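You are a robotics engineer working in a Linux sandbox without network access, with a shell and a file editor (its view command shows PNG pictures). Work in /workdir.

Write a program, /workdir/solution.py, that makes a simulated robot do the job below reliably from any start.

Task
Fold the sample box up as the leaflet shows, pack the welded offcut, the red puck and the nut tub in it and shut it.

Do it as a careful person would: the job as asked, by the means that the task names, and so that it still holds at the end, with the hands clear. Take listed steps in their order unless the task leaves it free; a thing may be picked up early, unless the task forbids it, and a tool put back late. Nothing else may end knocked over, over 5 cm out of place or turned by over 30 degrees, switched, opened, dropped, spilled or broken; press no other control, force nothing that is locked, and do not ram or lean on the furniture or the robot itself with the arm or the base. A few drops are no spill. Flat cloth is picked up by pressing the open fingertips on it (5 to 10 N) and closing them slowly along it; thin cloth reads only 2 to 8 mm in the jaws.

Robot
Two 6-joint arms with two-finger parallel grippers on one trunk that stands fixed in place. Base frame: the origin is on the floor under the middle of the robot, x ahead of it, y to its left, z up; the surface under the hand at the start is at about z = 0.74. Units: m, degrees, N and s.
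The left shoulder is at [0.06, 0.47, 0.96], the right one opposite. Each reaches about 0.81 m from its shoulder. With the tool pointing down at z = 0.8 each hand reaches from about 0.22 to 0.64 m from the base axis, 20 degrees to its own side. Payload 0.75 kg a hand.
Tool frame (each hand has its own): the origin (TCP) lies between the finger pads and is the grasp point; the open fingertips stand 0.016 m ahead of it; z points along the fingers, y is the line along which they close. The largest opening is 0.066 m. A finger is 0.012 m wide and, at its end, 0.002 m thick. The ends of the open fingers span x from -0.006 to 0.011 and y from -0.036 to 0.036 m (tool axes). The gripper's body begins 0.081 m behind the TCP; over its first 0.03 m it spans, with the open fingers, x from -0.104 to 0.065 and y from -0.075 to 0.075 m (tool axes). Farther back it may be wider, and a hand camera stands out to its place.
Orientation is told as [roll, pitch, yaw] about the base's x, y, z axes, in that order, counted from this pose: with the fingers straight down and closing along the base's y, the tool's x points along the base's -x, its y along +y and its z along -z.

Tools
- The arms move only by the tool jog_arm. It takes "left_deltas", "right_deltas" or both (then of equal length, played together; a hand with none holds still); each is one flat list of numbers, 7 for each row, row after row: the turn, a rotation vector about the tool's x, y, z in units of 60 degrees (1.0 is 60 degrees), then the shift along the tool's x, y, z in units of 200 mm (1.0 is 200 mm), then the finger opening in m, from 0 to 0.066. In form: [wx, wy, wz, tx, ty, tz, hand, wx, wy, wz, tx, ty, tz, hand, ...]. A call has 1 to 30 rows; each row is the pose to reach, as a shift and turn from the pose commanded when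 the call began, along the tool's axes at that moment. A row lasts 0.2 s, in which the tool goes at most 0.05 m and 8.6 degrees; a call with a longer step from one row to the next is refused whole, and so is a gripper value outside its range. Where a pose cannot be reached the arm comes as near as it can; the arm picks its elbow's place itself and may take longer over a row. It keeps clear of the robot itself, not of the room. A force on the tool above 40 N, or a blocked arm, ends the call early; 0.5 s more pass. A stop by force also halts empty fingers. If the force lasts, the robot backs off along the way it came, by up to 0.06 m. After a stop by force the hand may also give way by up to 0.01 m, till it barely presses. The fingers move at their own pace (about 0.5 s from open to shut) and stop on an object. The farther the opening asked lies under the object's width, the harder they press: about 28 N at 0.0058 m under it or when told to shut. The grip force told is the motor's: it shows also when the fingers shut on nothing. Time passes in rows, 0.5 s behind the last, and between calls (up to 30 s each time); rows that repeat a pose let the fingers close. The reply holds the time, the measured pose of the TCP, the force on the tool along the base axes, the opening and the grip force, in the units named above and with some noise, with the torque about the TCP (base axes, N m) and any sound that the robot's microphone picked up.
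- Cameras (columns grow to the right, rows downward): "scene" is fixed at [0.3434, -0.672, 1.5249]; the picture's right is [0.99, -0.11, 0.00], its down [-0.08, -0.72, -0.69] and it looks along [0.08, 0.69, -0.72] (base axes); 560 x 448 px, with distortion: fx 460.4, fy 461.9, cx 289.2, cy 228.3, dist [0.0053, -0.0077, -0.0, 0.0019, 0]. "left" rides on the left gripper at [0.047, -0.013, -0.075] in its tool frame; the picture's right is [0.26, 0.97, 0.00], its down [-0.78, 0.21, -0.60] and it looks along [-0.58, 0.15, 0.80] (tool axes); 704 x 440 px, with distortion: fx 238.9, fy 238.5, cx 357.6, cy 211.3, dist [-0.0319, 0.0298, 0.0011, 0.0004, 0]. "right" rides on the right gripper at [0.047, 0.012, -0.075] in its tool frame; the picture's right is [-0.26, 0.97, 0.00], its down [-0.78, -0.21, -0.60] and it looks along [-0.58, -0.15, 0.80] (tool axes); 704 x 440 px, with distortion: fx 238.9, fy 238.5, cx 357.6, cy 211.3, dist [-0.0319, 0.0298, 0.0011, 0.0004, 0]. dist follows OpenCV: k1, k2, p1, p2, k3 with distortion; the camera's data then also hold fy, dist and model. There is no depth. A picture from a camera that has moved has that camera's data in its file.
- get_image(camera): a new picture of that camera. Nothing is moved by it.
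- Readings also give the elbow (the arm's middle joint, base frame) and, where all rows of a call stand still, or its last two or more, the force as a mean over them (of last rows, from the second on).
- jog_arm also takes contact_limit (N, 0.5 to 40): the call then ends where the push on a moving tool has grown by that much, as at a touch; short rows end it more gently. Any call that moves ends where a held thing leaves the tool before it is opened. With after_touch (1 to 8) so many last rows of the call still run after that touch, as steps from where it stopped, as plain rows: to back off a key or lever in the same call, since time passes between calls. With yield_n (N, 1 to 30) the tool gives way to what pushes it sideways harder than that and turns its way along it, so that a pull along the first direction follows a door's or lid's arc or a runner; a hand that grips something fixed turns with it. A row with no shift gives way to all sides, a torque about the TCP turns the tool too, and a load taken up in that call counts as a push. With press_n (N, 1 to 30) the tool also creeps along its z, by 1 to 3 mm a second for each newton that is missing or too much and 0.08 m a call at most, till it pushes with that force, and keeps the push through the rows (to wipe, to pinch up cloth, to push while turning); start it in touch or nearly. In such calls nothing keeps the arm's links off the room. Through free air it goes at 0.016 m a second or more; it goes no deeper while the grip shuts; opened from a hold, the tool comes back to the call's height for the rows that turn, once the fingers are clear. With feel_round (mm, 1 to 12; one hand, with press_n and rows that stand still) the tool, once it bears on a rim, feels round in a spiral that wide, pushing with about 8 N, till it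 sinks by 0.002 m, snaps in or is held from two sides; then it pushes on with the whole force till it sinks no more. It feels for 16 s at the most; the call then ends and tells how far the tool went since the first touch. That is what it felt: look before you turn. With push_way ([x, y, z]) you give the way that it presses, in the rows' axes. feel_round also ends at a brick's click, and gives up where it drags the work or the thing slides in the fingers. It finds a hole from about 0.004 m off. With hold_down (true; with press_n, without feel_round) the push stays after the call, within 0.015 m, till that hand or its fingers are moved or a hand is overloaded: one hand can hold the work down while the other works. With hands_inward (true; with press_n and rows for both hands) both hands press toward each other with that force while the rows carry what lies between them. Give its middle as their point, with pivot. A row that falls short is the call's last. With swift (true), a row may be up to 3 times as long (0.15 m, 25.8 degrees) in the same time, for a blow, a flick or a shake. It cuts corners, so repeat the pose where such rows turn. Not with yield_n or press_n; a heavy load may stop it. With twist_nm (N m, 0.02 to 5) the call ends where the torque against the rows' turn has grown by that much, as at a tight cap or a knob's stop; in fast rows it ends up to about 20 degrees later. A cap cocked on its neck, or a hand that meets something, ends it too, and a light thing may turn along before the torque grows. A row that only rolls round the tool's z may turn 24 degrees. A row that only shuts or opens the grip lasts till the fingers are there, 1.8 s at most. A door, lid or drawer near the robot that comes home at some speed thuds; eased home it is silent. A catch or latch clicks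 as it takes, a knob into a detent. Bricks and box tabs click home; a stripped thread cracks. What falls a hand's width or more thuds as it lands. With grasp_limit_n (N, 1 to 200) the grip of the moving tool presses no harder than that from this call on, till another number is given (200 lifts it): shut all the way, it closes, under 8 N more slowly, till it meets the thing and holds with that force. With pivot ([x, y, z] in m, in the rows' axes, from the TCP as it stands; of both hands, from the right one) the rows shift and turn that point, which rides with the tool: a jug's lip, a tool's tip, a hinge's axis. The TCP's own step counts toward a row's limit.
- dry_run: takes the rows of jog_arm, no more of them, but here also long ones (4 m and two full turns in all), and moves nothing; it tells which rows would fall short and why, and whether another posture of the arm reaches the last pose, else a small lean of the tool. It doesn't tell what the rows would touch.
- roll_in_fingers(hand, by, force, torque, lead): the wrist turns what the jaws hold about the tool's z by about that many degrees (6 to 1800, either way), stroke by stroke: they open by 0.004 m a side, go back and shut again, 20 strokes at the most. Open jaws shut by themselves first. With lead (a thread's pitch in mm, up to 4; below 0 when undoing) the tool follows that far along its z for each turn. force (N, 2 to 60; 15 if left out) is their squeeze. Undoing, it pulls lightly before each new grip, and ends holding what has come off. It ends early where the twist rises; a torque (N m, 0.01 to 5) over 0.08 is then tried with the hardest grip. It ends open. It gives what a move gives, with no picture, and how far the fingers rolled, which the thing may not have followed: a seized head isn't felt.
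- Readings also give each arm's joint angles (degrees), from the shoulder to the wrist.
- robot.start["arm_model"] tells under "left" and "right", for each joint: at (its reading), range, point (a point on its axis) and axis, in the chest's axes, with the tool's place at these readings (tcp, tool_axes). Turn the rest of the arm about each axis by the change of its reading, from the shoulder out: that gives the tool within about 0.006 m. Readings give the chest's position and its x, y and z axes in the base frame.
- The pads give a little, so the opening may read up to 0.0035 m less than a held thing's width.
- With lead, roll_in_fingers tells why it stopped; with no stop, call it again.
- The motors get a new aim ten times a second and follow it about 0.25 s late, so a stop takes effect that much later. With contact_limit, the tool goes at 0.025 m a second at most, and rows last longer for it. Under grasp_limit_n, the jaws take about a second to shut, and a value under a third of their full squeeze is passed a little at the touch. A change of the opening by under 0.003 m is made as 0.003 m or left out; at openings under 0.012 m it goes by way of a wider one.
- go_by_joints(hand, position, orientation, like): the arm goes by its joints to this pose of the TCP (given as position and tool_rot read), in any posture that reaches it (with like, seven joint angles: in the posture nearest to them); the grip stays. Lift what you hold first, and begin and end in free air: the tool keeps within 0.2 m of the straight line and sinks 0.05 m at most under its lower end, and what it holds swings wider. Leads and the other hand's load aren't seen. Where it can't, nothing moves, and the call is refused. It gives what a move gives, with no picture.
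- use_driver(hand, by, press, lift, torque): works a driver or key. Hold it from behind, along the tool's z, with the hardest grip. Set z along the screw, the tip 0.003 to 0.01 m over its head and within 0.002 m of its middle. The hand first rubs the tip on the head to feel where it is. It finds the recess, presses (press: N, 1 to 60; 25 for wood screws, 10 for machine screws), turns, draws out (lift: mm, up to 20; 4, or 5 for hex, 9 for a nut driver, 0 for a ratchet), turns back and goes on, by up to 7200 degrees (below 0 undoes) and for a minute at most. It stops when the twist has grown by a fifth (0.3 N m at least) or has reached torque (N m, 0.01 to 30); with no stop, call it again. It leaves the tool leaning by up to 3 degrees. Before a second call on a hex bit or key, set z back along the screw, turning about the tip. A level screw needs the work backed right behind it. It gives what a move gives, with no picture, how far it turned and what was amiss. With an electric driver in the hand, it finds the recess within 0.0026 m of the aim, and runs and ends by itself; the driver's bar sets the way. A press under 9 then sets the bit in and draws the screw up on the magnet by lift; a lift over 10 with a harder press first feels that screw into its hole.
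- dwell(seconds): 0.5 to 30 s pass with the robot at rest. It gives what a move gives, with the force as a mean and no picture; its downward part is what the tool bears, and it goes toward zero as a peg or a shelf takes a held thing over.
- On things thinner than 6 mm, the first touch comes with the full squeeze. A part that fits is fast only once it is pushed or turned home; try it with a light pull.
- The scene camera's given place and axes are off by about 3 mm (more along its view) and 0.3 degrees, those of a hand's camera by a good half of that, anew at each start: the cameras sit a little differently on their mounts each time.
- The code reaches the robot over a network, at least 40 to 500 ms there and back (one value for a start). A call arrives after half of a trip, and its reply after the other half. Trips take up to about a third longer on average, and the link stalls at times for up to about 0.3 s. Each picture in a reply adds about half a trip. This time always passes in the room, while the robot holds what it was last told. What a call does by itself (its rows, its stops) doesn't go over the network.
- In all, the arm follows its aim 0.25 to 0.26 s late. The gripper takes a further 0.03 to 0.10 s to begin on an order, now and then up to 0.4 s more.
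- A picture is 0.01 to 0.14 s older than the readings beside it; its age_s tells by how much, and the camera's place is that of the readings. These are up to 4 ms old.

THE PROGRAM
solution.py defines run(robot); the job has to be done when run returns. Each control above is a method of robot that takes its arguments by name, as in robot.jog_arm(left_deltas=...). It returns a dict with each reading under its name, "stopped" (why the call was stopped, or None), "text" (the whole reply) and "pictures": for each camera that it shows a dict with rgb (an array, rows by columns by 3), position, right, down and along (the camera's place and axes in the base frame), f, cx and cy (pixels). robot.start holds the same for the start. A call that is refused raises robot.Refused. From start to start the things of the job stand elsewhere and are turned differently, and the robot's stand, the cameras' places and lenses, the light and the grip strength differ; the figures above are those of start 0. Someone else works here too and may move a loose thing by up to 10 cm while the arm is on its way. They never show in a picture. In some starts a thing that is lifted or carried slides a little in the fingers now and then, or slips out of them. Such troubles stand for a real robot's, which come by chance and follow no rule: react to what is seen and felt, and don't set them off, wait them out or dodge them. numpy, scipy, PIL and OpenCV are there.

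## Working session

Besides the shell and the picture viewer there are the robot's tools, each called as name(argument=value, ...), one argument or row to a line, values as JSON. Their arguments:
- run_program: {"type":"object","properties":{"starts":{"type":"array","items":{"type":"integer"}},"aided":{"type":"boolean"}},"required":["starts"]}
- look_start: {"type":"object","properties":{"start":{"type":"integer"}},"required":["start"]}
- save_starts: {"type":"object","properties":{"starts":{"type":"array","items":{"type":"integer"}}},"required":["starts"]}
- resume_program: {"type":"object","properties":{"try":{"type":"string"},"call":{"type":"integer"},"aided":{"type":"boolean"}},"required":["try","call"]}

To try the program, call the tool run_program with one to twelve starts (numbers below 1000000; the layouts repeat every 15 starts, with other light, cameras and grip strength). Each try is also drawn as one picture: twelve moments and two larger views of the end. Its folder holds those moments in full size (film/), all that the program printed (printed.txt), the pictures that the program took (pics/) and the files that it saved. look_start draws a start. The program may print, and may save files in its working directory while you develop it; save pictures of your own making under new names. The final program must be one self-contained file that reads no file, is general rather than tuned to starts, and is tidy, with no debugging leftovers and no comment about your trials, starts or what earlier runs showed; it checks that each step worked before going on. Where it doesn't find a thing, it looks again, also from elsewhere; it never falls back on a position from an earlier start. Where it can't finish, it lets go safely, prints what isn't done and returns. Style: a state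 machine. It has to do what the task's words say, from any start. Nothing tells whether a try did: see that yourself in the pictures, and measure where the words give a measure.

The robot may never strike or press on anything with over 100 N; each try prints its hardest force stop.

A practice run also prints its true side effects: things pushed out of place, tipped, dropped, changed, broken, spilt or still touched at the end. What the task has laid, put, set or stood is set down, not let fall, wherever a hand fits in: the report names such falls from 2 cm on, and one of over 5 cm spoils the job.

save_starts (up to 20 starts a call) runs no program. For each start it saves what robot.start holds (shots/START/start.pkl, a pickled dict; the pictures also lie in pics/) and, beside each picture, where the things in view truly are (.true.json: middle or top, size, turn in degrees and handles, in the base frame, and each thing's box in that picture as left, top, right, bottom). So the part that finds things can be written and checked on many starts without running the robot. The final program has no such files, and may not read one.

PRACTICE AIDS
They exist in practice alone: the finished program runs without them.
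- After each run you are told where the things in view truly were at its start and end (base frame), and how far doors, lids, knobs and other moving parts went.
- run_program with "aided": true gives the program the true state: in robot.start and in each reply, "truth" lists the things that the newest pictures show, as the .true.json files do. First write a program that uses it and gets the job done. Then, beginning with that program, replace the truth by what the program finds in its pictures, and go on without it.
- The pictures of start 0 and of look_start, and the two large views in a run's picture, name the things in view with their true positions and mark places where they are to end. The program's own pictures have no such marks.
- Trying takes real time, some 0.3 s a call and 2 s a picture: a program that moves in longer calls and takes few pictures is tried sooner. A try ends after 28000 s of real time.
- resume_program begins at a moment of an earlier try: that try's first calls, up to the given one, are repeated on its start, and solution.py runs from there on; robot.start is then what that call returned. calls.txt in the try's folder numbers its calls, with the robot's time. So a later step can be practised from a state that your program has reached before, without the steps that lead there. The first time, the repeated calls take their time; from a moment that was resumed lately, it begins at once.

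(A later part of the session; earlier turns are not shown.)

```bash
cd /workdir; sed -n 330,660p dev/steps.py
```

```text
    other takes the flap's edge along by friction while the hand rolls about the pinning fingertip."""

    def __init__(self, name, hand, spot, lean, flip):
        self.hand, self.spot, self.lean, self.flip = hand, spot, lean, flip
        self.outward, self.length = outward(name), depth(name)
        self.most, self.deepest = (38, 27) if 'ear' in kind(name) else (30, 14)
        self.begin_at(0)

    def begin_at(self, angle):
        self.start = max(angle, 0)
        self.inset = min(59.5 - self.length * cos(self.start) - 3 * sin(self.start), max(self.length + 3, 30))

    def aim(self, belief, roll, opening, lift=0.0, push=PRESS):
        R = tool_axes(belief.axes @ self.outward, self.lean, -roll, self.flip)
        pin = belief.to_world(self.spot - self.outward * self.inset + Z * (CARD + lift))
        return touch(pin, R, opening, -self.flip, -Z * push)

    def edge(self, angle, short=0.0):
        """The flap's outer face at its edge, or `short` of it, from the pinning fingertip: outward and up."""
        radius = self.length - short
        return vec(self.inset + radius * cos(angle) + 1.5 * sin(angle), radius * sin(angle) - 1.5 - 1.5 * cos(angle))

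    def grip(self, angle):
        """Roll and opening that bring the flap to an angle."""
        edge, bite = self.edge(angle), min(self.edge(self.start)[1] + CARD, self.deepest)
        roll = np.clip(atan2(edge[1], edge[0]) - np.degrees(np.arcsin(min(1, bite / np.linalg.norm(edge)))), LEVEL, self.most)
        if angle - roll > 90:
            roll = min(atan2(*self.edge(angle, bite)[::-1]), self.most)
            return roll, self.inset * (cos(roll) + sin(roll) * cos(angle - roll) / sin(angle - roll)) + 1.5
        return roll, edge @ [cos(roll), sin(roll)] - 0.1 * (edge @ [-sin(roll), cos(roll)])

    def stroke(self, belief, goal):
        """The aims of one stroke and the angle it gets to: the edge sticks to the pad until the flap is well ahead of the roll."""
        end = next(angle for angle in range(int(self.start), 181) if angle >= goal or self.grip(angle)[0] >= self.most)
        if end - self.most > 58:
            end = goal
        grips = [self.grip(angle) for angle in np.linspace(self.start, end, int((end - self.start) / 7) + 2)]
        return [self.aim(belief, roll, max(opening - 4, 3)) for roll, opening in grips], end

    def outline(self, belief):
        return [self.aim(belief, LEVEL, OPEN, lift, 0) for lift in (0, 45)] + [self.aim(belief, self.most, opening) for opening in (OPEN, 3)]


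def strip_point(front, top, inner, radius=26):
    """A point of the inner wall's outer face, so far from its crease, and the face's normal, in the box's axes."""
    def way(angle):
        return vec(0, -cos(angle), sin(angle))
    total = front + top + inner
    return PANELS['front'].pivot + 37.2 * way(front) + 6.7 * way(front + top) + radius * way(total) + 1.5 * way(total - 90), way(total - 90)


def floor_point(beyond, height):
    """A point so far outside the front wall's crease, and so high."""
    return vec(0, PANELS['front'].pivot[1] - beyond, height), Z


class Folder(Hands):
    """The ways of folding the blank."""

    # ---- a flap, with one hand

    def plan_straddle(self, name):
        obstacles = self.box_points(without=name)
        leans = (0, -10, 10, -18, 18, -25, 25, -32, 32)
        for hand, (rank, spot), lean, flip in itertools.product(HANDS, enumerate(crease_spots(name)), leans, (1, -1)):
            fold = Straddle(name, hand, spot, lean, flip)
            yield self.room(hand, fold.outline(self.belief), obstacles), 0.6 * abs(lean) + 3 * (rank > 0), fold

    def straddle(self, name, goal, enough, home):
        """Fold a flap toward `goal`, stroke by stroke and a little farther each time, until it stays at `enough`."""
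        fold = self.prepare(lambda: self.plan_straddle(name), home, f'fold the {kind(name)}')
        belief, hand, idle = self.belief, fold.hand, 0
        self.park(other(hand))
        fold.begin_at(self.angle(name))
        self.travel({hand: fold.aim(belief, LEVEL, OPEN, 45, 0)})
        self.look(hand)
        while idle < 3:
            fold.begin_at(self.angle(name))
            self.reach({hand: fold.aim(belief, LEVEL, OPEN, 8, 0)}, step=15)
            if fold.start < 15:
                self.look(hand)
            self.move({hand: [fold.aim(belief, LEVEL, OPEN, 0, 0), fold.aim(belief, LEVEL, OPEN)]}, step=4, stay=1)
            path, end = fold.stroke(belief, goal)
            self.mark(hand)  # dev
            self.move({hand: [fold.aim(belief, fold.grip(fold.start)[0], OPEN), path[0]]}, turn=4, step=5, stay=2, grasp_limit_n=9)
            self.move({hand: path}, turn=4, step=5, stay=3, grasp_limit_n=9 if end < 100 else 22)
            self.report(f'stroke to {end}', hand)  # dev
            freed = path[-1].but(path[-1].R[:, 1] * fold.flip * (OPEN - path[-1].opening) / 2, OPEN, NO_PUSH)
            over = fold.aim(belief, LEVEL, OPEN, 22, 0)
            self.move({hand: [freed, freed.but(Z * 12), over]}, step=8, stay=1, free=True, grasp_limit_n=200)
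            views = [self.view(hand)]
            beside = within_reach(hand, over.but(Z * 28 + belief.axes @ fold.outward * 50))
            beside = beside if self.room(hand, [beside]) > -10 else over.but(Z * 28)
            self.move({hand: [over.but(Z * 24), beside]}, stay=1, free=True)
            belief.loosen(3, 1.5)
            self.absorb(views + [self.view(hand)], name, np.arange(fold.start, max(spring_back(end), fold.start) + 14, 11))
            self.report('rest', None, True)  # dev
            if self.angle(name) >= enough:
                return
            self.move({hand: [over.but(Z * 24)]}, free=True)
            idle += self.angle(name) < fold.start + 4
            goal = min(goal + 5 * (end == goal), 176)
        raise Trouble(f'the {kind(name)} does not stay up')

    # ---- a fresh crease, with both hands

    def swing(self, aim, name, angles, share):
        """The aims that carry a pinched point round a crease, with the hand taking a share of the turn."""
        pivot, axis = self.belief.to_world(PANELS[name].pivot), self.belief.axes @ PANELS[name].axis
        return [Aim(pivot + rot(axis * angle) @ (aim.p - pivot), rot(axis * angle * share) @ aim.R, aim.opening) for angle in angles]

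    def swung_points(self, name, angle):
        pivot, axis = self.belief.to_world(PANELS[name].pivot), self.belief.axes @ PANELS[name].axis
        points = self.card_points(without=name)
        swung = pivot + (points[:, :3] - pivot) @ rot(axis * angle).T
        return np.r_[self.box_points(), np.c_[swung, points[:, 3]][swung[:, 2] > TABLE + 12]]

    def plan_bend(self, name, angle):
        lifted = name == 'back'
        spots = crease_spots(name, -45) + crease_spots(name, -57) if lifted else crease_spots(name, 7)
        flat, raised = self.box_points(), self.box_points({name: angle}) if lifted else self.swung_points(name, -angle)
        angles = np.linspace(0, angle if lifted else -angle, 9)
        handles = [('wing', 1), ('wing', -1)] if lifted else [handle for handle in self.handles() if name not in chain(handle)]
        for hand in HANDS:
            grips = []
            for handle in handles:
                share = 0.8 if name == 'flap' else 0.7 if kind(handle) == 'side' and name != 'front' else 1.0
                for cost, aim in self.pinch_aims(handle):
                    room = self.room(hand, self.descent(handle, aim), flat)
                    if room > 0:
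                        grips.append((min(room, self.room(hand, self.swing(aim, name, angles[4::4], share))), cost, (handle, aim, share)))
            for grip in ranked(grips)[:5:2]:
                handle, aim, share = grip[2]
                obstacles = np.r_[raised, swept(hand, self.swing(aim.but(opening=GAPE), name, angles[::2], share))]
                for pin in self.plan_pin(other(hand), spots, obstacles):
                    yield paired(grip, pin, (hand, handle, aim, angles, share, pin[2]))

    def bend(self, name, angle, home):
        """Break a crease: one hand pins the card on one side of it, and the other swings what is on its other side."""
        hand, handle, grip, angles, share, pin = self.prepare(lambda: self.plan_bend(name, angle), home, f'bend the {kind(name)}')
        belief, before = self.belief, self.belief.copy()
        self.park(other(hand))
        self.pinch(hand, handle, grip)
        belief.loosen(3, 2)
        belief.expect(handle, 88, 8)
        self.press(other(hand), carried(pin, before, belief))
        path = self.swing(self.aim(hand), name, angles, share)
        self.move({hand: path}, step=12, turn=4, stay=1)
        self.report('swung', [hand, other(hand)])  # dev
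        self.move({hand: path[:2:-1] if angles[-1] > 0 else path[::-1]}, step=15, stay=1)
        self.let_go(hand)
        self.let_up(other(hand), 50)
        belief.expect(handle, before.angle(handle), 4)
        belief.loosen(4, 2)
        belief.expect(name, spring_back(angle) if angles[-1] > 0 else 10, 8)
        self.look(other(hand), hand)
        self.report('bent', None, True)  # dev

    # ---- the ears

    def ear_path(self, hand, name, angles, lean, face):
        """The aims at which closed fingers touch an ear's outer (-1) or inner (1) face, with its wall upright."""
        def point(angle):
            R, t = place_panels({PANELS[name].parent: 90, name: angle}, self.belief.origin, self.belief.axes)[name]
            crease = PANELS[name].pivot[1]
            return R @ vec(name[1] * 116, crease + np.sign(crease) * 29, CARD / 2 + 10.5 * face) + t
        R = leaning(hand, point(70), lean)
        return [Aim.tip(point(angle) + R[:, 2] * 19, R, 0) for angle in angles]

    def plan_ear(self, name, start, end):
        """The other hand holds the ear's wall; or either side wall, once the double wall ties them together."""
        wall, face = PANELS[name].parent, np.sign(start - end)
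        obstacles, others = self.box_points({wall: 90}), self.box_points(without=wall)
        for hand in HANDS:
            paths = [(self.ear_path(hand, name, np.linspace(start, end, 4), lean, face), lean) for lean in range(0, 45, 6)]
            for push in ranked((self.room(hand, path, others), 0.5 * lean, (path, lean)) for path, lean in paths)[:3]:
                path, lean = push[2]
                for held in self.handles() if self.angle('front') > 70 else [wall]:
                    for hold in self.plan_hold(other(hand), held, np.r_[obstacles, swept(hand, path)]):
                        yield paired(push, hold, (hand, lean, held, hold[2]))

    def turn_ear(self, name, end, home):
        """Push an ear round with the side of the closed fingers."""
        belief, face = self.belief, 1 if end < self.angle(name) else -1
        start = self.angle(name) + 20 * face
        hand, lean, wall, hold = self.prepare(lambda: self.plan_ear(name, start, end), home, f'turn the {kind(name)}')
        rest = self.angle(wall)

        def path(*angles):
            return self.ear_path(hand, name, angles, lean, face)
        self.park(hand)
        self.hold(other(hand), wall, hold)
        self.travel({hand: within_reach(hand, path(start)[0].but(Z * 40))})
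        self.look(hand)
        self.reach({hand: path(start)[0]}, within=3, step=15)
        for part in np.array_split(np.linspace(start, end, 13)[1:], 3):
            self.shove({hand: path(*part)}, step=8)
        self.move({hand: path(end)}, stay=1)
        self.report('pushed', hand)  # dev
        back = path(end + 48 * face)[0]
        self.move({hand: [back, within_reach(hand, back.but(Z * 45))]}, step=12, free=True)
        self.let_go(other(hand))
        belief.expect(wall, max(rest, 48), 6)
        belief.loosen(3, 2)
        self.absorb([self.view(hand), self.view(other(hand))], name, np.arange(-20, 50, 14) if face > 0 else np.arange(10, 100, 14))
        self.report('ear', None, True)  # dev

    # ---- the double front wall

    def roll_path(self, side, flip, end_lean):
        """The strokes that roll the front strip over: a finger lifts it and leads it over the ears, while the other
        pushes the wall on `side` upright; then the hand turns across the wall and pinches it together."""
        axes, top, inner = self.belief.axes, max(self.angle('top'), 0), max(self.angle('inner'), 0)

        def aim(spot, turn, roll, lean, opening):
            R = tool_axes(axes @ (X * side * cos(turn) - Y * sin(turn)), -side * lean, roll, flip)
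            return touch(self.belief.to_world(spot[0] + X * side * 42), R, opening, -flip, normal=axes @ spot[1])

        def strip(front, least_top=0, least_inner=0):
            return strip_point(front, max(top, least_top), max(inner, least_inner))
        lift = [aim(floor_point(98, 3), 0, 0, 30, 0), aim(floor_point(73, 4), 0, 0, 30, 0)] \
            + [aim(strip(front), 0, 0, lean, 0) for front, lean in ((20, 30), (35, 30), (50, 28), (65, 26), (80, 24), (90, 22))]
        over = [aim(strip(91, angle, 12), 0, roll, lean, opening) for angle, roll, lean, opening in (
            (3, 6, 16, 30), (18, 13, 10, OPEN), (33, 20, 5, OPEN), (48, 25, 2, OPEN), (60, 25, 2, OPEN), (62, 25, 2, 48), (78, 18, 4, 45), (91, 10, 6, 43))]
        across = [aim(strip_point(90, 90, 14), turn, 10, 6 + (end_lean - 6) * turn / 90, opening)
                  for turn, opening in ((0, OPEN), (30, OPEN), (60, OPEN), (90, OPEN), (90, 40))]
        down = [aim(floor_point(beyond, height), 90, roll, end_lean, opening) for beyond, height, roll, opening in (
            (-28, 27, 8, 34), (-25, 21, 5, 30), (-23, 16, 3, 27), (-23, 11, 0, 27), (-24, 4, 0, 28), (-3.5, 5, 0, 0))]
        return [lift[:1], lift[1:3], lift[3:5], lift[5:]] + [[aim] for aim in over + across], down

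    def plan_roll(self, side):
        for hand, flip, end_lean in itertools.product(HANDS, (1, -1), (10, 0, -10, -20, -30)):
            strokes, down = self.roll_path(side, flip, end_lean)
            aims = sum(strokes, []) + down
            roll = self.room(hand, aims), 0.2 * abs(end_lean)
            if roll[0] > 0:
                taken = np.r_[self.box_points({('side', -side): 90}), swept(hand, aims[::2])]
                for hold in self.plan_hold(other(hand), ('side', -side), taken)[:2]:
                    yield paired(roll, hold, (hand, flip, end_lean, hold[2]))

    def roll_front(self, side, home):
        hand, flip, end_lean, hold = self.prepare(lambda: self.plan_roll(side), home, 'roll the front wall')

        def path():
            return self.roll_path(side, flip, end_lean)
        self.park(hand)
        self.hold(other(hand), ('side', -side), hold)
        self.travel({hand: within_reach(hand, path()[0][0][0].but(Z * 40))})
        self.look(hand)
        first, *strokes = path()[0]
        self.reach({hand: first[0]}, within=2, step=15)
        for stroke in strokes:
            self.shove({hand: stroke}, step=9)
            self.report('roll', hand)  # dev
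        self.expect_wall(76, 38, 8)
        self.belief.loosen(5, 2)
        with contextlib.suppress(Trouble):
            self.look(other(hand), hand)
        self.report('mid', None, True)  # dev
        self.show('front', 'top', 'inner')  # dev
        self.pinch_wall(hand, *path()[1])
        self.seat_tabs(hand)
        self.let_go(other(hand))
        self.belief.loosen(3, 2)
        self.look(hand, other(hand))
        self.report('rolled', None, True)  # dev

    def pinch_wall(self, hand, *path):
        """Slide one finger down the inner wall to its foot, and pinch that toward the front wall."""
        *down, low, shut = path
        for aim in down:
            self.shove({hand: [aim]}, step=9)
            self.report('roll', hand)  # dev
        for wider in (0, 3, 6):
            wide = low.but(self.belief.axes[:, 1] * wider / 2, low.opening + wider)
            self.move({hand: [wide, wide.but(push=-Z * 9)]}, stay=1)
            self.report('roll: low', hand)  # dev
            self.move({hand: [wide]})
            self.move({hand: [shut]}, step=9, stay=1)
            self.report('roll: shut', hand)  # dev
            if self.arms[hand].opening < 12:
                return
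        raise Trouble('the inner wall does not fold in')

    def expect_wall(self, top, inner, spread):
        for name in UPRIGHTS:
            self.belief.expect(name, 89, spread / 2)
        self.belief.expect('top', top, spread)
        self.belief.expect('inner', inner, spread)

    def ease_pinch(self, hand):
        """Let the inner wall come back so slowly that its tabs catch in the mouths of their slots."""
        pinched = self.aim(hand)
        self.move({hand: [pinched]}, stay=4, grasp_limit_n=2)
        self.show('front', 'top', 'inner')  # dev
        self.move({hand: [pinched.but(opening=opening) for opening in (12, 12, 12, 15, 15, 15, 19, 19, 24, 30)]}, grasp_limit_n=200)
        self.show('front', 'top', 'inner')  # dev
        self.let_up(hand, 55)
        self.expect_wall(72, 106, 3)
        self.belief.loosen(3, 2)
        self.look(hand)

    def plan_seating(self, hand):
        """The ways to press on the double wall with the breadth of the fingertips across it."""
        obstacles = arm_spheres(other(hand), self.aim(other(hand)))
        for x, lean, roll, flip in itertools.product((0, -25, 25, -45, 45), (0, -8, 8), range(-30, 31, 10), (1, -1)):
            aim = touch(self.belief.to_world(vec(x, -54, 42)), tool_axes(self.belief.axes[:, 0], lean, roll, flip), 0, push=-Z * HOLD)
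            yield self.room(hand, [aim, aim.but(Z * 30)], obstacles), 0.5 * abs(lean) + 0.2 * abs(roll) + 0.05 * abs(x), aim

    def seat_tabs(self, hand):
        """Press on the top of the double wall until its tabs click into their slots."""
        self.ease_pinch(hand)
        self.press(hand, self.choose(self.plan_seating(hand), 'press the tabs in'))
        for force in (20, 26, 31):
            self.show('front', 'top', 'inner')  # dev
            if self.clicks < 2:
                self.move({hand: [self.aim(hand).but(push=-Z * force)]}, stay=2)
        self.let_up(hand, 45)
        if self.clicks < 2:
            raise Trouble('the tabs have not clicked in')
        self.expect_wall(82, 97, 0.6)
        self.belief.locked = (*UPRIGHTS, 'top', 'inner')
```

```bash
cd /workdir; cat dev/job.py; cat dev/aid.py; cat f.sh p.sh w.sh
```

```text
from lid import *

# ---------------------------------------------------------------- the job

# Where each step has the box lie (x, y, heading) when its lid points to the left; else they are mirrored.
HOMES = {'far side': (405, -45, 28), 'near side': (416, -29, -13), 'far ear': (400, 0, 12), 'front': (410, -20, -15),
         'roll': (415, 12, 8), 'back ears': (410, 0, 0), 'flap': (405, -40, 25), 'back': (410, -25, -8), 'lid': (410, -20, -22)}
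# Where the offcut goes in the box, and the two places for the round things.
OFFCUT_SEAT, ROUND_SEATS = (-43, -8), ((6, 23), (46, -7))
# Hands' places (x, y to their own side, z) and backward pitches from which the table is looked over.
LOOKOUTS = (((290, 170, 1090), (5, -18)), ((320, 300, 1060), (5, -18)), ((340, 115, 1010), (0, -22)))
MOST_SETBACKS = 6


class Job(Packer):
    """The state machine. Each state does what is still missing of its part and returns the next state."""

    def __init__(self, robot):
        super().__init__(robot)
        self.near = self.far = 0       # the sides of the box toward the robot and away from it
        self.creased = set()           # the creases that have been broken
        self.interrupted = None        # the state to go back to after a recovery

    def run(self):
        state = 'survey'
        while state:
            self.enter(state)  # dev
            try:
                following = getattr(self, state)()
                self.setbacks *= state == 'recover'
            except Trouble as trouble:
                print(f'{state}: {trouble}')
                self.setbacks += 1
                if state != 'recover':
                    self.interrupted = state
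                following = 'recover' if self.setbacks <= MOST_SETBACKS else 'give_up'
            state = following

    def home(self, step):
        x, y, angle = HOMES[step]
        return vec(x, y, angle) if self.near < 0 else vec(x, -y, 180 - angle)

    # ---- looking round

    def overview(self, place, pitches):
        views = []
        for pitch in pitches:
            self.travel({hand: Aim(vec(*place) * [1, np.sign(SHOULDER[hand][1]), 1], rot(Y * pitch) @ FINGERS_DOWN, OPEN) for hand in HANDS})
            views += [self.view(hand) for hand in HANDS]
        self.park(*HANDS)
        return [self.view('scene')] + views

    def find_everything(self):
        """Look the table over, from more places if need be, until the box and all items are found."""
        views, box_found, missing = [], False, self.items
        for place, pitches in LOOKOUTS:
            views += self.overview(place, pitches)
            box_found = box_found or self.find_box(views[-5:])
            if box_found:
                self.table = self.table or Table(views)
                missing = self.find_items(views, missing)
                if not missing:
                    break
        if not box_found:
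            raise Trouble('the box is not to be seen')
        self.take_stock()
        self.report_items()  # dev
        return views, missing

    def survey(self):
        self.find_everything()
        self.near = -1 if cos(self.belief.x[5]) > 0 else 1
        self.far = -self.near
        self.report('survey', None, True)  # dev
        return 'clear_table'

    def recover(self):
        self.withdraw()
        if self.table:
            self.belief.doubt(5)
            self.find_creases(self.find_everything()[0][:5])
            self.report('recovered', None, True)  # dev
        return self.interrupted

    def give_up(self):
        with contextlib.suppress(Trouble):
            self.withdraw()
        print(f'Not done: {self.interrupted.replace("_", " ")}, and what follows it.')

    # ---- making room

    def work_area(self):
        """Points of the card at all places where the blank is going to lie."""
        points = []
        for place in [*self.slide_path(self.home('far side')), *map(self.home, HOMES)]:
            with self.imagining(place):
                points.append(self.card_points()[::2])
        return np.concatenate(points)

    def move_aside(self, item, area):
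        """Set an item down on the nearest spot that is well out of the way and within easy reach."""
        self.take_stock(but=item)
        start = self.whereabouts(item)
        spots = [spot for spot in block(range(300, 620, 20), range(-460, 461, 20), [TABLE])
                 if min(stretch(hand, spot, FINGERS_DOWN) for hand in HANDS) < 560 and np.linalg.norm(spot - start[:3]) > 40]
        for spot in sorted(spots, key=lambda spot: np.linalg.norm(spot - start[:3])):
            goal = vec(*spot, start[3])
            if self.table.is_free(spot, 45) and gap_between(item.spheres(goal), area) > 28 and gap_between(item.spheres(goal), self.surroundings) > 35:
                options = self.with_routes(item, self.plan_transfer(item, goal, range(0, 360, 45)))
                if options and options[0][0] > 6:
                    self.transfer(item, self.choose(options, f'move the {item.name}'))
                    break
        self.take_stock()

    def clear_table(self):
        area = self.work_area()
        for item in self.items:
            if item.pose is not None and gap_between(item.spheres(item.pose), area) < 10:
                self.move_aside(item, area)
        return 'raise_handle'

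    # ---- folding

    def raise_handle(self):
        """Fold an ear up, by which the flat blank can be moved."""
        if not self.handles():
            ears = [(end, side) for side in (self.near, self.far) for end in ('front ear', 'back ear')]
            options = [(room, cost + 40 * rank, ear) for rank, ear in enumerate(ears) for room, cost, _ in self.plan_straddle(ear)]
            self.straddle(self.choose(options, 'fold an ear'), 140, 60, None)
        return 'raise_sides'

    def crease(self, name, angle, home):
        if name not in self.creased and self.angle(name) < 20:
            self.bend(name, angle + 3 * min(self.setbacks, 3), home)
        self.creased.add(name)

    def fold_up(self, name, goal, enough, home):
        """Fold a broken crease until it stays; if it does not come up, it will be broken again."""
        if self.angle(name) < enough:
            self.creased.discard(name)
            self.straddle(name, goal, enough, home)
            self.creased.add(name)

    def raise_sides(self):
        for side, home in ((self.far, self.home('far side')), (self.near, self.home('near side'))):
            wall = 'side', side
            if self.angle(wall) >= 64:
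                continue
            if not any(wall not in chain(handle) for handle in self.handles()):
                self.straddle(('front ear', -side), 140, 60, home)
            self.crease(wall, 51, home)
            self.crease(('wing', side), 53, home)
            for ear in (('front ear', side), ('back ear', side)):
                if self.angle(ear) > 25:
                    self.fold_up(wall, 90, 38, home)
                    self.turn_ear(ear, -45, home)
            self.fold_up(wall, 150, 67, home)
        return 'fold_front_ears'

    def fold_ear(self, ear, end, enough, home):
        for _ in range(3):
            if self.angle(ear) >= enough:
                return
            self.turn_ear(ear, end, home)
        if self.angle(ear) < enough:
            raise Trouble(f'the {kind(ear)} does not stay in')

    def fold_front_ears(self):
        self.fold_ear(('front ear', self.near), 150, 62, self.home('near side'))
        self.fold_ear(('front ear', self.far), 150, 62, self.home('far ear'))
        self.clicks = 0
        return 'roll_front_wall'

    def roll_front_wall(self):
        if self.clicks < 2:
            self.crease('front', 52, self.home('front'))
            self.roll_front(self.near, self.home('roll'))
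        return 'fold_back_ears'

    def fold_back_ears(self):
        for side in (self.near, self.far):
            self.fold_ear(('back ear', side), 180, 72, self.home('back ears'))
        return 'fold_lid_flaps'

    def fold_lid_flaps(self):
        for name, goal, enough, home in ((('wing', self.near), 176, 86, 'back ears'), (('wing', self.far), 176, 86, 'flap'), ('flap', 96, 48, 'flap')):
            self.crease(name, 45 if name == 'flap' else 53, self.home(home))
            self.fold_up(name, goal, enough, self.home(home))
        return 'raise_back_wall'

    def raise_back_wall(self):
        if self.angle('back') < 14:
            self.bend('back', 60, self.home('back'))
        if self.angle('back') < 33:
            self.raise_back(self.prepare(self.plan_lid, self.home('lid'), 'raise the back wall'))
        return 'pack'

    # ---- packing and shutting

    def seatings(self):
        """The ways to arrange the items in the box that leave those in it where they are."""
        for mirror, order in itertools.product((1, -1), (1, -1)):
            seats = [vec(x * mirror, y, CARD, 0) for x, y in (OFFCUT_SEAT, *ROUND_SEATS[::order])]
            yield sum(np.linalg.norm((item.seat - seat)[:2]) for item, seat in zip(self.items, seats) if item.seat is not None), seats

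    def is_packed(self, item):
        if item.seat is None:
            return False
        points = posed(np.concatenate(item.solids), item.seat)
        return abs(points[:, 0]).max() < 76 and -41 < points[:, 1].min() and points[:, 1].max() < 51

    def plan_seat_item(self, item, seat):
        self.take_stock(but=item)
        return ranked(self.plan_transfer(item, self.in_box(seat), (0, 180, 15, -15, 165, 195) if item.round else (0, 180)))

    def plan_packing(self):
        """The arrangements of the items; one that needs an item to be set down on the way has next to no room."""
        least = min(misfit for misfit, _ in self.seatings())
        for misfit, seats in self.seatings():
            if misfit <= least + 1:
                bests = [(self.plan_seat_item(item, seat) or [(1, 50)])[0] for item, seat in zip(self.items, seats)
                         if not self.is_packed(item) and self.whereabouts(item) is not None]
                self.take_stock()
                yield min((best[0] for best in bests), default=30), sum(best[1] for best in bests) / 3, seats

    def pack_item(self, item, seat):
        if not self.with_routes(item, self.plan_seat_item(item, seat)):
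            self.move_aside(item, self.card_points())
        self.transfer(item, self.choose(self.with_routes(item, self.plan_seat_item(item, seat)), f'pack the {item.name}'))
        self.take_stock()
        self.report_items()  # dev
        if not self.is_packed(item):
            raise Trouble(f'the {item.name} does not lie well')

    def pack(self):
        if not all(map(self.is_packed, self.items)):
            seats = self.prepare(self.plan_packing, self.home('lid'), 'pack the box')
            for item, seat in zip(self.items, seats):
                if self.whereabouts(item) is None:
                    raise Trouble(f'the {item.name} is not to be seen')
                if not self.is_packed(item):
                    self.pack_item(item, seat)
        return 'shut'

    def shut(self):
        if self.angle('lid') < 86:
            self.shut_lid(*self.prepare(self.plan_lid, self.home('lid'), 'shut the lid'))
        return 'check'

    def check(self):
        self.park(*HANDS)
        self.call('dwell', seconds=3)
        self.belief.loosen(3, 2)
        self.absorb(self.overview(*LOOKOUTS[0]), 'lid', (35, 50, 65, 78, 92))
        self.report('final', None, True)  # dev
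        if self.angle('lid') < 86:
            return 'shut'
        print('The box is folded, packed and shut.')


def run(robot):
    Job(robot).run()
import os,pickle,re,sys,time
from job import *
np.set_printoptions(precision=1,suppress=True,linewidth=220,legacy='1.25')
KNOWN=set(['stopped','text','time','chest position','chest axes','truth','pictures','arm_model','taken','stops so far'])
TRUE={'front':'front wall','top':'wall top','inner':'inner wall','back':'back wall','lid':'lid','flap':'lid flap'}
for s,n in ((1,'right'),(-1,'left')):
    TRUE['side',s]=n+' side'; TRUE['front ear',s]=n+' front ear'; TRUE['back ear',s]=n+' back ear'; TRUE['wing',s]=n+' lid wing'
def short(k): return k if isinstance(k,str) else ''.join(w[0] for w in k[0].split()).upper()+'+-'[k[1]<0]
def I(v): return '['+' '.join(str(int(round(float(a)))) for a in v)+']'
def draw(belief,view,path):
    im=view.rgb.clip(0,255).astype(np.uint8)[...,::-1].copy(); belief.seat(view)
    idx,px,n,_,oc=belief.edges(view,np.zeros((6,STATE_SIZE)))
    for p,o in zip(px,oc): cv2.circle(im,tuple(int(v) for v in np.round(p*4)),3,(255,0,0) if o else (0,255,255),-1,cv2.LINE_AA,2)
    cv2.imwrite(path,im)
class Dev:
    """mixin: logging, truth, saved shots, resume"""
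    n=0; T={}; now=0; stop_at=None
    def call(self,control,**kw):
        r=super().call(control,**kw); self.n+=1; self.now=r.get('time',self.now)
        if r.get('truth'): self.T={**self.T,**{t['name'].replace('sample box ',''):t for t in r['truth']}}
        ex={k:v for k,v in r.items() if k not in KNOWN and not k.startswith(('left_','right_')) and 'joints allow' not in k}
        if ex or r.get('stopped'): print('   !!',self.n,str(r.get('stopped') or ex)[:150])
        return r
    def view(self,camera):
        v=super().view(camera); v.n=self.n; return v
    def dump(self,views,name,**more):
        keep=[v.rgb for v in views]
        for v in views: v.rgb=v.rgb.clip(0,255).astype(np.uint8)
        pickle.dump(dict(views=views,belief=self.belief,truth=self.T,**more),open(name,'wb'))
        for v,k in zip(views,keep): v.rgb=k
    def saw(self,views,trial,shares):
        if len(shares)>1 and shares[0]<1: print('   look',self.n,*[f'{s:.2f}' for s in shares])
        for v in views: draw(trial,v,f'look_{v.n:03d}.jpg')
        A=self.true_angles()
        if len(shares)>1 or any(abs(trial.angle(k)-a)>8 for k,a in A.items()): self.dump(views,f'look_{self.n:03d}.pkl')
    def saw_item(self,view,item,pose,sure,held=None):
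        im=view.rgb.clip(0,255).astype(np.uint8)[...,::-1].copy(); m=silhouette(view,item.solids,pose)
        cv2.drawContours(im,cv2.findContours(m,cv2.RETR_LIST,cv2.CHAIN_APPROX_NONE)[0],-1,(255,0,255)); cv2.imwrite(f'look_{view.n:03d}i.jpg',im)
        self.dump([view],f'item_{self.n:03d}.pkl',item=item.name,pose=pose,held=held)
        t=self.T.get(item.name); e=I(pose[:3]+Z*item.height/2-1000*np.array(t['centre'])) if t else ''
        print('   item',self.n,item.name[-4:],f'{sure:.1f}',e,'' if held is None else 'slip'+I((pose-held)[:3]))
    def true_angles(self): return {k:self.T[v]['now'] for k,v in TRUE.items() if v in self.T}
    def tell(self,what,room,cost,plan):
        B=self.belief
        def txt(p):
            if isinstance(p,Aim): return I(B.to_box(p.fingertip()))+I(p.R[:,2]@B.axes*10)
            if isinstance(p,Straddle): return f'{p.hand[0]} {I(p.spot[:2])} {p.lean} {p.flip}'
            if isinstance(p,np.ndarray): return I(p[:,2]@B.axes*10) if p.ndim==2 else I(p) if len(p)<5 else ''
            if isinstance(p,(tuple,list)): return ' '.join(map(txt,p))
            return str(p).replace('left','l').replace('right','r')
        print(f'  > {what} room {room:.0f}:',txt(plan))
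    def report(self,tag='',hand=None,est=False):
        A=self.true_angles(); P=self.__dict__.setdefault('told',{}); s=''
        for k,a in A.items():
            e=self.belief.angle(k); off=est and abs(e-a)>5
            if abs(a-P.get(k,0))>2.9 or off: s+=f' {short(k)}={a:.0f}'+(f'({e:.0f})' if off else ''); P[k]=a
        if not A and est:
            for k,e in self.belief.angles.items():
                if abs(e-P.get(k,0))>4: s+=f' {short(k)}~{e:.0f}'; P[k]=e
        t=self.T.get('sample box')
        if t:
            c=np.r_[1000*np.array(t['centre']),t['yaw']]
            if abs(c-P.get('box',0)).max()>4: s+=f" box{I(c)}"; P['box']=c
            d=self.belief.x[PLACE]-c[[0,1,3]]; d[2]=wrap(d[2])
            if est and (abs(d).max()>9 or tag=='mid'): s+=f' OFF{I(d)}'
        for h in ([hand] if isinstance(hand,str) else hand or []):
            a=self.actual(h); m=self.aim(h)
            s+=f' |{h[0]} e{I((a.p-m.p)@self.belief.axes)} o{a.opening:.0f}'
        print(f'[{self.n}] {tag}:{s}')
    def test_pinch(self,hand,shut):
        for f in getattr(self,'limits',()):
            self.move({hand:[shut]},step=9,stay=6,grasp_limit_n=f); self.report(f'limit {f} grip {self.arms[hand].grip}',hand)
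    def mark(self,hand):
        M=self.__dict__.setdefault('marks',[]); M.append((hand,self.arms[hand].q.copy())); B=self.belief
        if getattr(self,'marking',0): print('   marks',*[np.round([B.to_box(Aim(*B.tool(h,q)[:2],66).fingertip(f))[2] for f in (1,-1)],1) for h,q in M[-3:]])
    def report_items(self):
        o=[]
        for it in self.items:
            p=self.whereabouts(it); t=self.T.get(it.name)
            o.append(it.name[-4:]+' '+('?' if p is None else I(p[[0,1,3]]) if it.seat is None else 'in'+I(it.seat[[0,1,3]]))+(f" e{I(p[:2]-1000*np.array(t['centre'][:2]))}" if t and p is not None else ''))
        print('   items',*o)
    def show(self,*names,hands=HANDS):
        A=self.true_angles(); B=self.belief
        print('      ',' '.join(f"{short(k)}={A[k]:.1f}" for k in names if k in A),*[I(B.to_box(self.actual(h).fingertip())) for h in hands])
    def enter(self,state):
        print(f'== {state} n={self.n} t={self.now:.0f} cpu={time.process_time():.0f}',flush=True); self.save(state)
        if state==self.stop_at: raise StopIteration
    def save(self,state=''):
        pickle.dump({k:v for k,v in self.__dict__.items() if k not in ('robot','stop_at')},open(f'state_{self.n:03d}.pkl','wb'))
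    def load(self,path): self.__dict__.update(pickle.load(open('/workdir/runs/'+path,'rb')))
class D(Dev,Job): pass
def go(robot,state=None,path=None,stop_at=None,cls=D,most=6,**attrs):
    import job; job.MOST_SETBACKS=most
    try:
        if path: b=cls.__new__(cls); b.robot=robot; b.load(path)
        else: b=cls(robot)
        b.stop_at=stop_at; b.__dict__.update(attrs)
        if state:
            name='survey'; b.survey=lambda:(b.__dict__.pop('survey'),state)[1]; b.enter=lambda s:b.__dict__.pop('enter')
        b.run()
    except StopIteration: pass
    except Exception:
        import traceback; print(traceback.format_exc()[-1100:])
    print(' '*3000)
#!/bin/bash
# compact view of the newest N runs: states, troubles and the last lines before each trouble
for d in $(ls -d runs/* | tail -${1:-1}); do echo "=== $d"; grep -v '^ *$' $d/printed.txt | python3 -c "
import sys,re
L=[l.rstrip()[:${2:-150}] for l in sys.stdin]; keep=set()
for i,l in enumerate(L):
    if re.match(r'[a-z_]+: |Traceback|Not done|\w+Error',l): keep|=set(range(max(0,i-${3:-5}),i+1))
    if ('!!' in l and 'click' not in l) or 'final' in l or l.startswith('The box') or 'recovered' in l or 'OFF' in l: keep.add(i)
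print(' '.join(re.sub(r'== (\w+) n=(\d+).*',lambda m:m[1][:12]+':'+m[2],l) for l in L if l.startswith('==')), [l for l in L if l.startswith('==')][-1].split(' t=')[1])
for i in sorted(keep): print(L[i])
"; done
#!/bin/bash
# print the printed.txt of the newest N runs
for d in $(ls -d runs/* | tail -${1:-1}); do echo "== $d"; grep -v '^ *$' $d/printed.txt | cut -c1-${2:-230}; done
#!/bin/bash
# write a dev solution.py: ./w.sh "args of go after robot"
cat > /workdir/solution.py <<X
import sys; sys.path.insert(0,'/workdir/dev')
from aid import *
def run(robot): go(robot,$1)
X
```

```bash
cd /workdir; for s in 49 54 59 48; do echo "=== $s"; grep -v '^ *$' runs/077_start$s/printed.txt | awk '/== roll_front_wall/{f=1} f' | head -62 | cut -c1-150; done
```

```text
=== 49
== roll_front_wall n=296 t=680 cpu=42
  > move the box room 29: l side 1 [84 -35 6][0 0 -10]
[301] pinched: S+=90 |l e[-2 1 2] o2
[305] carried: S+=75 box[414 22 742 -164] |l e[-3 3 4] o58
  > bend the front room 26: r side 1 [84 35 10][0 -8 -6]  1.0 [0 -66 6][2 5 -8]
[311] pinched: S+=90 |r e[1 0 0] o2
[315] pressed: |l e[-2 1 -1] o0
[316] swung: front=51 FE+=87 box[409 43 788 -165] |r e[-1 1 -1] o2 |l e[-2 1 -1] o0
[322] bent: front=9 S+=74 FE+=82 box[415 21 742 -165]
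  > move the box room 28: r side 1 [84 35 6][0 0 -10]
[327] pinched: S+=89 |r e[-1 0 0] o2
[331] carried: S+=75 box[419 -10 742 173] |r e[-2 -1 4] o58
  > roll the front wall room 22: l -1 -10 [-84 35 8][0 -5 -9]
   look 333 0.70 0.86
[336] pinched: S-=90 |r e[-2 3 1] o2
[343] roll: front=16 |l e[-1 -14 -4] o0
[344] roll: front=43 top=9 inner=8 box[425 -17 741 174] |l e[-8 2 7] o0
[345] roll: front=84 FE+=87 FE-=89 |l e[8 7 -3] o0
[346] roll: front=88 top=6 inner=5 |l e[3 2 0] o30
[347] roll: FE+=91 |l e[-1 -2 1] o66
[348] roll: front=92 top=14 inner=11 FE-=106 |l e[-5 -5 -1] o66
[349] roll: top=35 FE+=99 FE-=113 |l e[-3 -1 2] o66
[350] roll: top=42 inner=19 FE-=117 |l e[-3 0 3] o66
[351] roll: top=51 inner=22 S+=80 FE-=112 |l e[4 2 -1] o48
[352] roll: top=64 FE+=102 |l e[4 4 2] o45
[353] roll: inner=31 |l e[4 5 6] o42
[354] roll: front=86 top=69 FE+=95 FE-=89 |l e[-2 5 6] o66
[355] roll: S+=83 FE+=92 |l e[1 3 6] o66
[356] roll: top=73 inner=27 FE+=96 |l e[2 4 5] o66
[357] roll: front=81 top=78 FE+=88 |l e[1 3 5] o66
[358] roll: top=90 S+=90 |l e[0 -2 -1] o40
[360] mid: top=90(79) inner=29(42) OFF[-1 -3 -1]
       front=83.8 top=90.2 inner=29.4 [45 -57 30] [-84 37 8]
[361] roll: front=88 top=98 |l e[-1 -1 -2] o34
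[362] roll: |l e[-1 1 2] o30
   !! 363 stopped in row 1 (left hand): the held thing left the tool; the commanded pose is now the measured one
roll_front_wall: stopped in row 1 (left hand): the held thing left the tool; the commanded pose is now the measured one
== recover n=363 t=830 cpu=47
   items fcut [378 -344 100] e[-5 -13] puck [600 -337 0] e[-6 -3]  tub [399 271 0] e[1 -1]
[376] recovered: front=53 top=56 inner=20(50) S+=75(81) FE+=82(87) S-=73 FE-=84(95)
== roll_front_wall n=376 t=860 cpu=75
  > roll the front wall room 20: l -1 0 [-84 35 8][0 -5 -9]
   look 378 0.44 0.62
[382] pinched: S-=90 box[423 -23 742 176] |r e[-2 2 3] o2
   look 385 0.05 -0.00
roll_front_wall: the box does not look as it should
== give_up n=385 t=906 cpu=76
Not done: roll front wall, and what follows it.
=== 54
== roll_front_wall n=363 t=669 cpu=86
  > move the box room 29: l side 1 [84 -35 6][0 0 -10]
[370] pinched: S+=89 |l e[-2 2 3] o2
[374] carried: S+=72 box[412 19 742 -165] |l e[-1 4 2] o58
  > bend the front room 27: r side 1 [84 35 10][0 -8 -6]  1.0 [0 -66 6][2 5 -8]
[381] pinched: S+=90 |r e[-2 -2 4] o2
[385] pressed: |l e[-2 1 0] o0
[386] swung: front=50 FE+=86 box[408 43 787 -165] |r e[-1 -2 0] o2 |l e[-2 1 0] o0
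[392] bent: front=9 S+=72 FE+=79 box[414 22 742 -165]
  > move the box room 28: r side 1 [84 35 6][0 0 -10]
[398] pinched: S+=90 |r e[-1 0 2] o2
[402] carried: S+=72 box[416 -8 742 172] |r e[-1 -2 5] o58
  > roll the front wall room 22: l -1 -10 [-84 35 8][0 -5 -9]
   look 404 0.67 0.88
[408] pinched: S-=90 |r e[-4 0 3] o2
[415] roll: front=16 |l e[-1 -14 -8] o0
[416] roll: front=48 top=9 inner=8 box[422 -13 741 173] |l e[-5 5 8] o0
[417] roll: front=85 FE+=87 FE-=89 |l e[6 5 0] o0
[418] roll: front=89 top=6 inner=5 |l e[1 1 1] o30
[419] roll: FE+=92 |l e[-2 -3 1] o66
[420] roll: top=18 inner=12 FE+=96 FE-=110 |l e[-5 -3 1] o66
[421] roll: front=92 top=34 FE+=100 |l e[-4 -2 2] o66
[422] roll: top=29 inner=36 FE-=116 |l e[-4 -2 2] o66
[423] roll: top=41 inner=40 S+=81 FE-=110 |l e[4 3 -3] o48
[424] roll: top=52 |l e[7 7 1] o46
[425] roll: inner=51 FE-=116 |l e[6 8 4] o42
[426] roll: front=80 FE+=87 FE-=89 |l e[-1 3 7] o66
[427] roll: |l e[1 3 7] o66
[428] roll: front=86 FE+=94 |l e[2 5 4] o66
[429] roll: front=81 inner=58 FE+=87 |l e[2 3 3] o66
[430] roll: front=86 top=57 inner=65 |l e[0 -1 -2] o40
[432] mid: top=57(74) inner=65(41) OFF[1 -3 0]
       front=86.1 top=56.9 inner=65.1 [43 -52 29] [-84 35 11]
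[433] roll: inner=70 FE+=91 |l e[-1 0 0] o34
[434] roll: inner=78 |l e[-2 0 2] o31
[435] roll: inner=88 S+=84 |l e[-2 -1 2] o27
[436] roll: inner=95 |l e[-2 -2 1] o27
[437] roll: low: |l e[-1 -1 -1] o27
[439] roll: shut: front=91 top=60 inner=119 |l e[0 -1 -2] o8
       front=90.7 top=60.4 inner=118.9 [42 -58 4] [-83 33 11]
       front=88.8 top=53.0 inner=109.9 [44 -59 4] [-83 33 11]
   look 443 0.44 0.48
  > press the tabs in room 30: [45 -54 42][0 0 -10]
   look 446 0.20 0.36
roll_front_wall: the box does not look as it should
== recover n=446 t=814 cpu=92
   items fcut [469 -307 -26] e[9 -8] puck [488 -409 0] e[1 -2]  tub [323 299 0] e[2 -2]
[459] recovered: front=52 top=33(28) inner=67(123) S+=72(78) FE+=79(86) S-=69 FE-=85(99) box[414 -12 742 170]
== roll_front_wall n=459 t=838 cpu=114
  > roll the front wall room 25: l -1 -10 [-84 35 8][0 -5 -9]
   look 461 0.65 0.87
[465] pinched: S-=89 |r e[-1 -1 4] o2
   look 468 0.45 0.40
[470] roll: front=69 FE-=88 |l e[-3 -3 0] o0
[471] roll: front=86 top=29 inner=62 FE+=98 |l e[-5 -5 -1] o0
[472] roll: front=91 FE+=104 FE-=91 box[406 -22 742 177] |l e[-8 -13 -2] o0
[473] roll: S-=92 BE-=5 box[400 -32 742 -177] |l e[-2 -1 0] o30
[474] roll: FE-=109 |l e[2 2 3] o66
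[475] roll: |l e[1 2 5] o66
[476] roll: |l e[2 8 11] o65
[477] roll: |l e[3 13 14] o65
[478] roll: FE+=97 |l e[9 11 6] o48
=== 59
== roll_front_wall n=313 t=603 cpu=44
  > move the box room 29: r side -1 [-84 -35 6][0 0 -10]
[318] pinched: S-=90 |r e[1 1 0] o2
[322] carried: lid=-0(-6) S-=72 box[411 -20 742 -15] |r e[0 2 3] o58
  > bend the front room 27: l side -1 [-84 35 10][0 -8 -6]  1.0 [0 -66 6][-2 5 -8]
[327] pinched: S-=90 |l e[-1 -1 1] o2
[331] pressed: |r e[0 0 -1] o0
[332] swung: front=51 FE-=86 box[406 -43 787 -15] |l e[1 0 -1] o2 |r e[0 0 -1] o0
[338] bent: front=9 lid=0(-6) S-=72 FE-=75 box[411 -22 742 -15]
  > move the box room 28: l side -1 [-84 35 6][0 0 -10]
[343] pinched: S-=89 |l e[-1 -2 0] o2
[347] carried: lid=-0(-6) S-=72 box[416 9 742 7] |l e[0 -2 3] o58
  > roll the front wall room 21: r 1 -10 [84 35 8][0 -5 -9]
   look 349 0.69 0.82
[351] pinched: S+=90 box[421 8 742 8] |l e[3 1 4] o2
[358] roll: front=18 |r e[4 -13 -4] o0
[359] roll: front=45 top=10 inner=9 FE+=86 |r e[4 3 4] o0
[360] roll: front=83 S-=69 FE-=86 box[419 14 741 6] |r e[-5 5 -1] o0
[361] roll: front=89 top=6 inner=5 FE+=89 |r e[-2 3 1] o30
[362] roll: FE-=92 |r e[1 -3 0] o66
[363] roll: front=92 top=16 inner=12 FE+=107 FE-=95 |r e[6 -3 0] o66
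[364] roll: top=30 inner=15 FE+=112 FE-=99 |r e[2 0 4] o66
   !! 365 stopped in row 1 (right hand): the force on the tool passed its limit at 40 N (the readings are from after the stop); the commanded pose is 
roll_front_wall: stopped in row 1 (right hand): the force on the tool passed its limit at 40 N (the readings are from after the stop); the commanded p
== recover n=365 t=710 cpu=50
   items fcut [338 -243 104] e[1 1] puck [446 -246 0] e[0 -1]  tub [444 297 0] e[1 -2]
[378] recovered: front=51 top=13(5) inner=1(8) S+=75 FE+=82 FE-=75 box[414 47 742 -1]
== roll_front_wall n=378 t=732 cpu=71
  > move the box room 29: l side -1 [-84 35 6][0 0 -10]
[383] pinched: S-=89 FE-=86 |l e[-1 -1 1] o2
[387] carried: top=13(5) inner=1(8) S-=72 FE-=75 box[418 11 742 8] |l e[2 -2 4] o58
  > roll the front wall room 22: r 1 -10 [84 35 8][0 -5 -9]
[394] pinched: S+=90 FE+=86 |l e[1 2 3] o2
   look 397 0.06 0.01
roll_front_wall: the box does not look as it should
== give_up n=397 t=788 cpu=73
Not done: roll front wall, and what follows it.
=== 48
== roll_front_wall n=273 t=537 cpu=39
  > move the box room 29: r side -1 [-84 -35 6][0 0 -10]
[278] pinched: S-=89 |r e[0 1 1] o2
[282] carried: S-=74 box[410 -14 742 -15] |r e[2 0 5] o58
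  > bend the front room 27: l side -1 [-84 35 10][0 -8 -6]  1.0 [0 -66 6][-2 5 -8]
[287] pinched: S-=91 |l e[-2 -1 0] o2
[292] pressed: |r e[-1 0 -1] o0
[293] swung: front=51 FE-=87 box[403 -35 787 -15] |l e[-3 1 -2] o2 |r e[-1 0 -1] o0
[299] bent: front=9 S-=74 FE-=80 box[408 -13 742 -15]
  > move the box room 29: l side -1 [-84 35 6][0 0 -10]
[304] pinched: S-=90 |l e[-1 -2 2] o2
[308] carried: S-=74 box[413 12 742 8] |l e[-1 -3 5] o58
  > roll the front wall room 22: r 1 -10 [84 35 8][0 -5 -9]
[313] pinched: S+=89 |l e[-1 1 0] o2
[318] roll: front=16 |r e[2 -15 -7] o0
[319] roll: front=46 top=9 inner=8 box[413 19 741 6] |r e[5 6 7] o0
[320] roll: front=82 FE+=89 FE-=86 |r e[-6 5 -2] o0
[321] roll: front=87 top=6 inner=5 |r e[-1 1 2] o30
[322] roll: front=91 FE-=92 |r e[1 -2 0] o66
[323] roll: top=14 inner=11 FE+=102 |r e[5 -4 1] o66
[324] roll: top=35 FE+=112 FE-=100 |r e[4 0 2] o66
[325] roll: inner=26 |r e[4 0 3] o66
[326] roll: top=45 inner=30 FE+=109 S-=82 |r e[-4 4 -1] o48
[327] roll: top=61 |r e[-4 6 2] o45
[328] roll: top=66 FE+=104 |r e[-4 7 5] o42
[329] roll: front=83 FE+=89 FE-=89 |r e[2 3 7] o66
[330] roll: top=70 |r e[-1 5 6] o66
[331] roll: front=88 FE-=96 |r e[-2 5 3] o66
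[332] roll: front=83 top=81 S-=87 FE-=88 |r e[-2 3 1] o66
[333] roll: top=88 inner=33 |r e[-1 -4 -3] o40
[335] mid: top=88(77) inner=33(41) OFF[4 -3 0]
       front=85.8 top=88.1 inner=33.4 [84 35 7] [-45 -56 29]
[336] roll: front=87 top=96 |r e[0 -2 -3] o35
[337] roll: S-=90 |r e[1 0 1] o31
[338] roll: inner=45 |r e[2 0 1] o27
[339] roll: inner=53 |r e[2 -1 1] o27
[340] roll: low: inner=59 |r e[0 -2 -1] o27
[342] roll: shut: top=71 inner=109 |r e[1 -3 0] o8
       front=89.8 top=71.9 inner=108.3 [83 35 7] [-42 -59 6]
       front=89.4 top=76.5 inner=102.1 [83 35 7] [-43 -61 5]
   look 346 0.58 0.74
  > press the tabs in room 31: [-45 -54 42][0 0 -10]
   !! 351 {'heard': 'click, click'}
[351] pressed: top=81 inner=97 box[412 14 741 8] |r e[0 -1 -1] o0
       front=89.4 top=81.4 inner=97.4 [84 35 7] [-45 -55 41]
       front=89.4 top=81.4 inner=97.4 [84 35 7] [-45 -55 41]
       front=89.4 top=81.4 inner=97.4 [84 35 7] [-45 -55 41]
[356] rolled:
== fold_back_ears n=356 t=694 cpu=46
```

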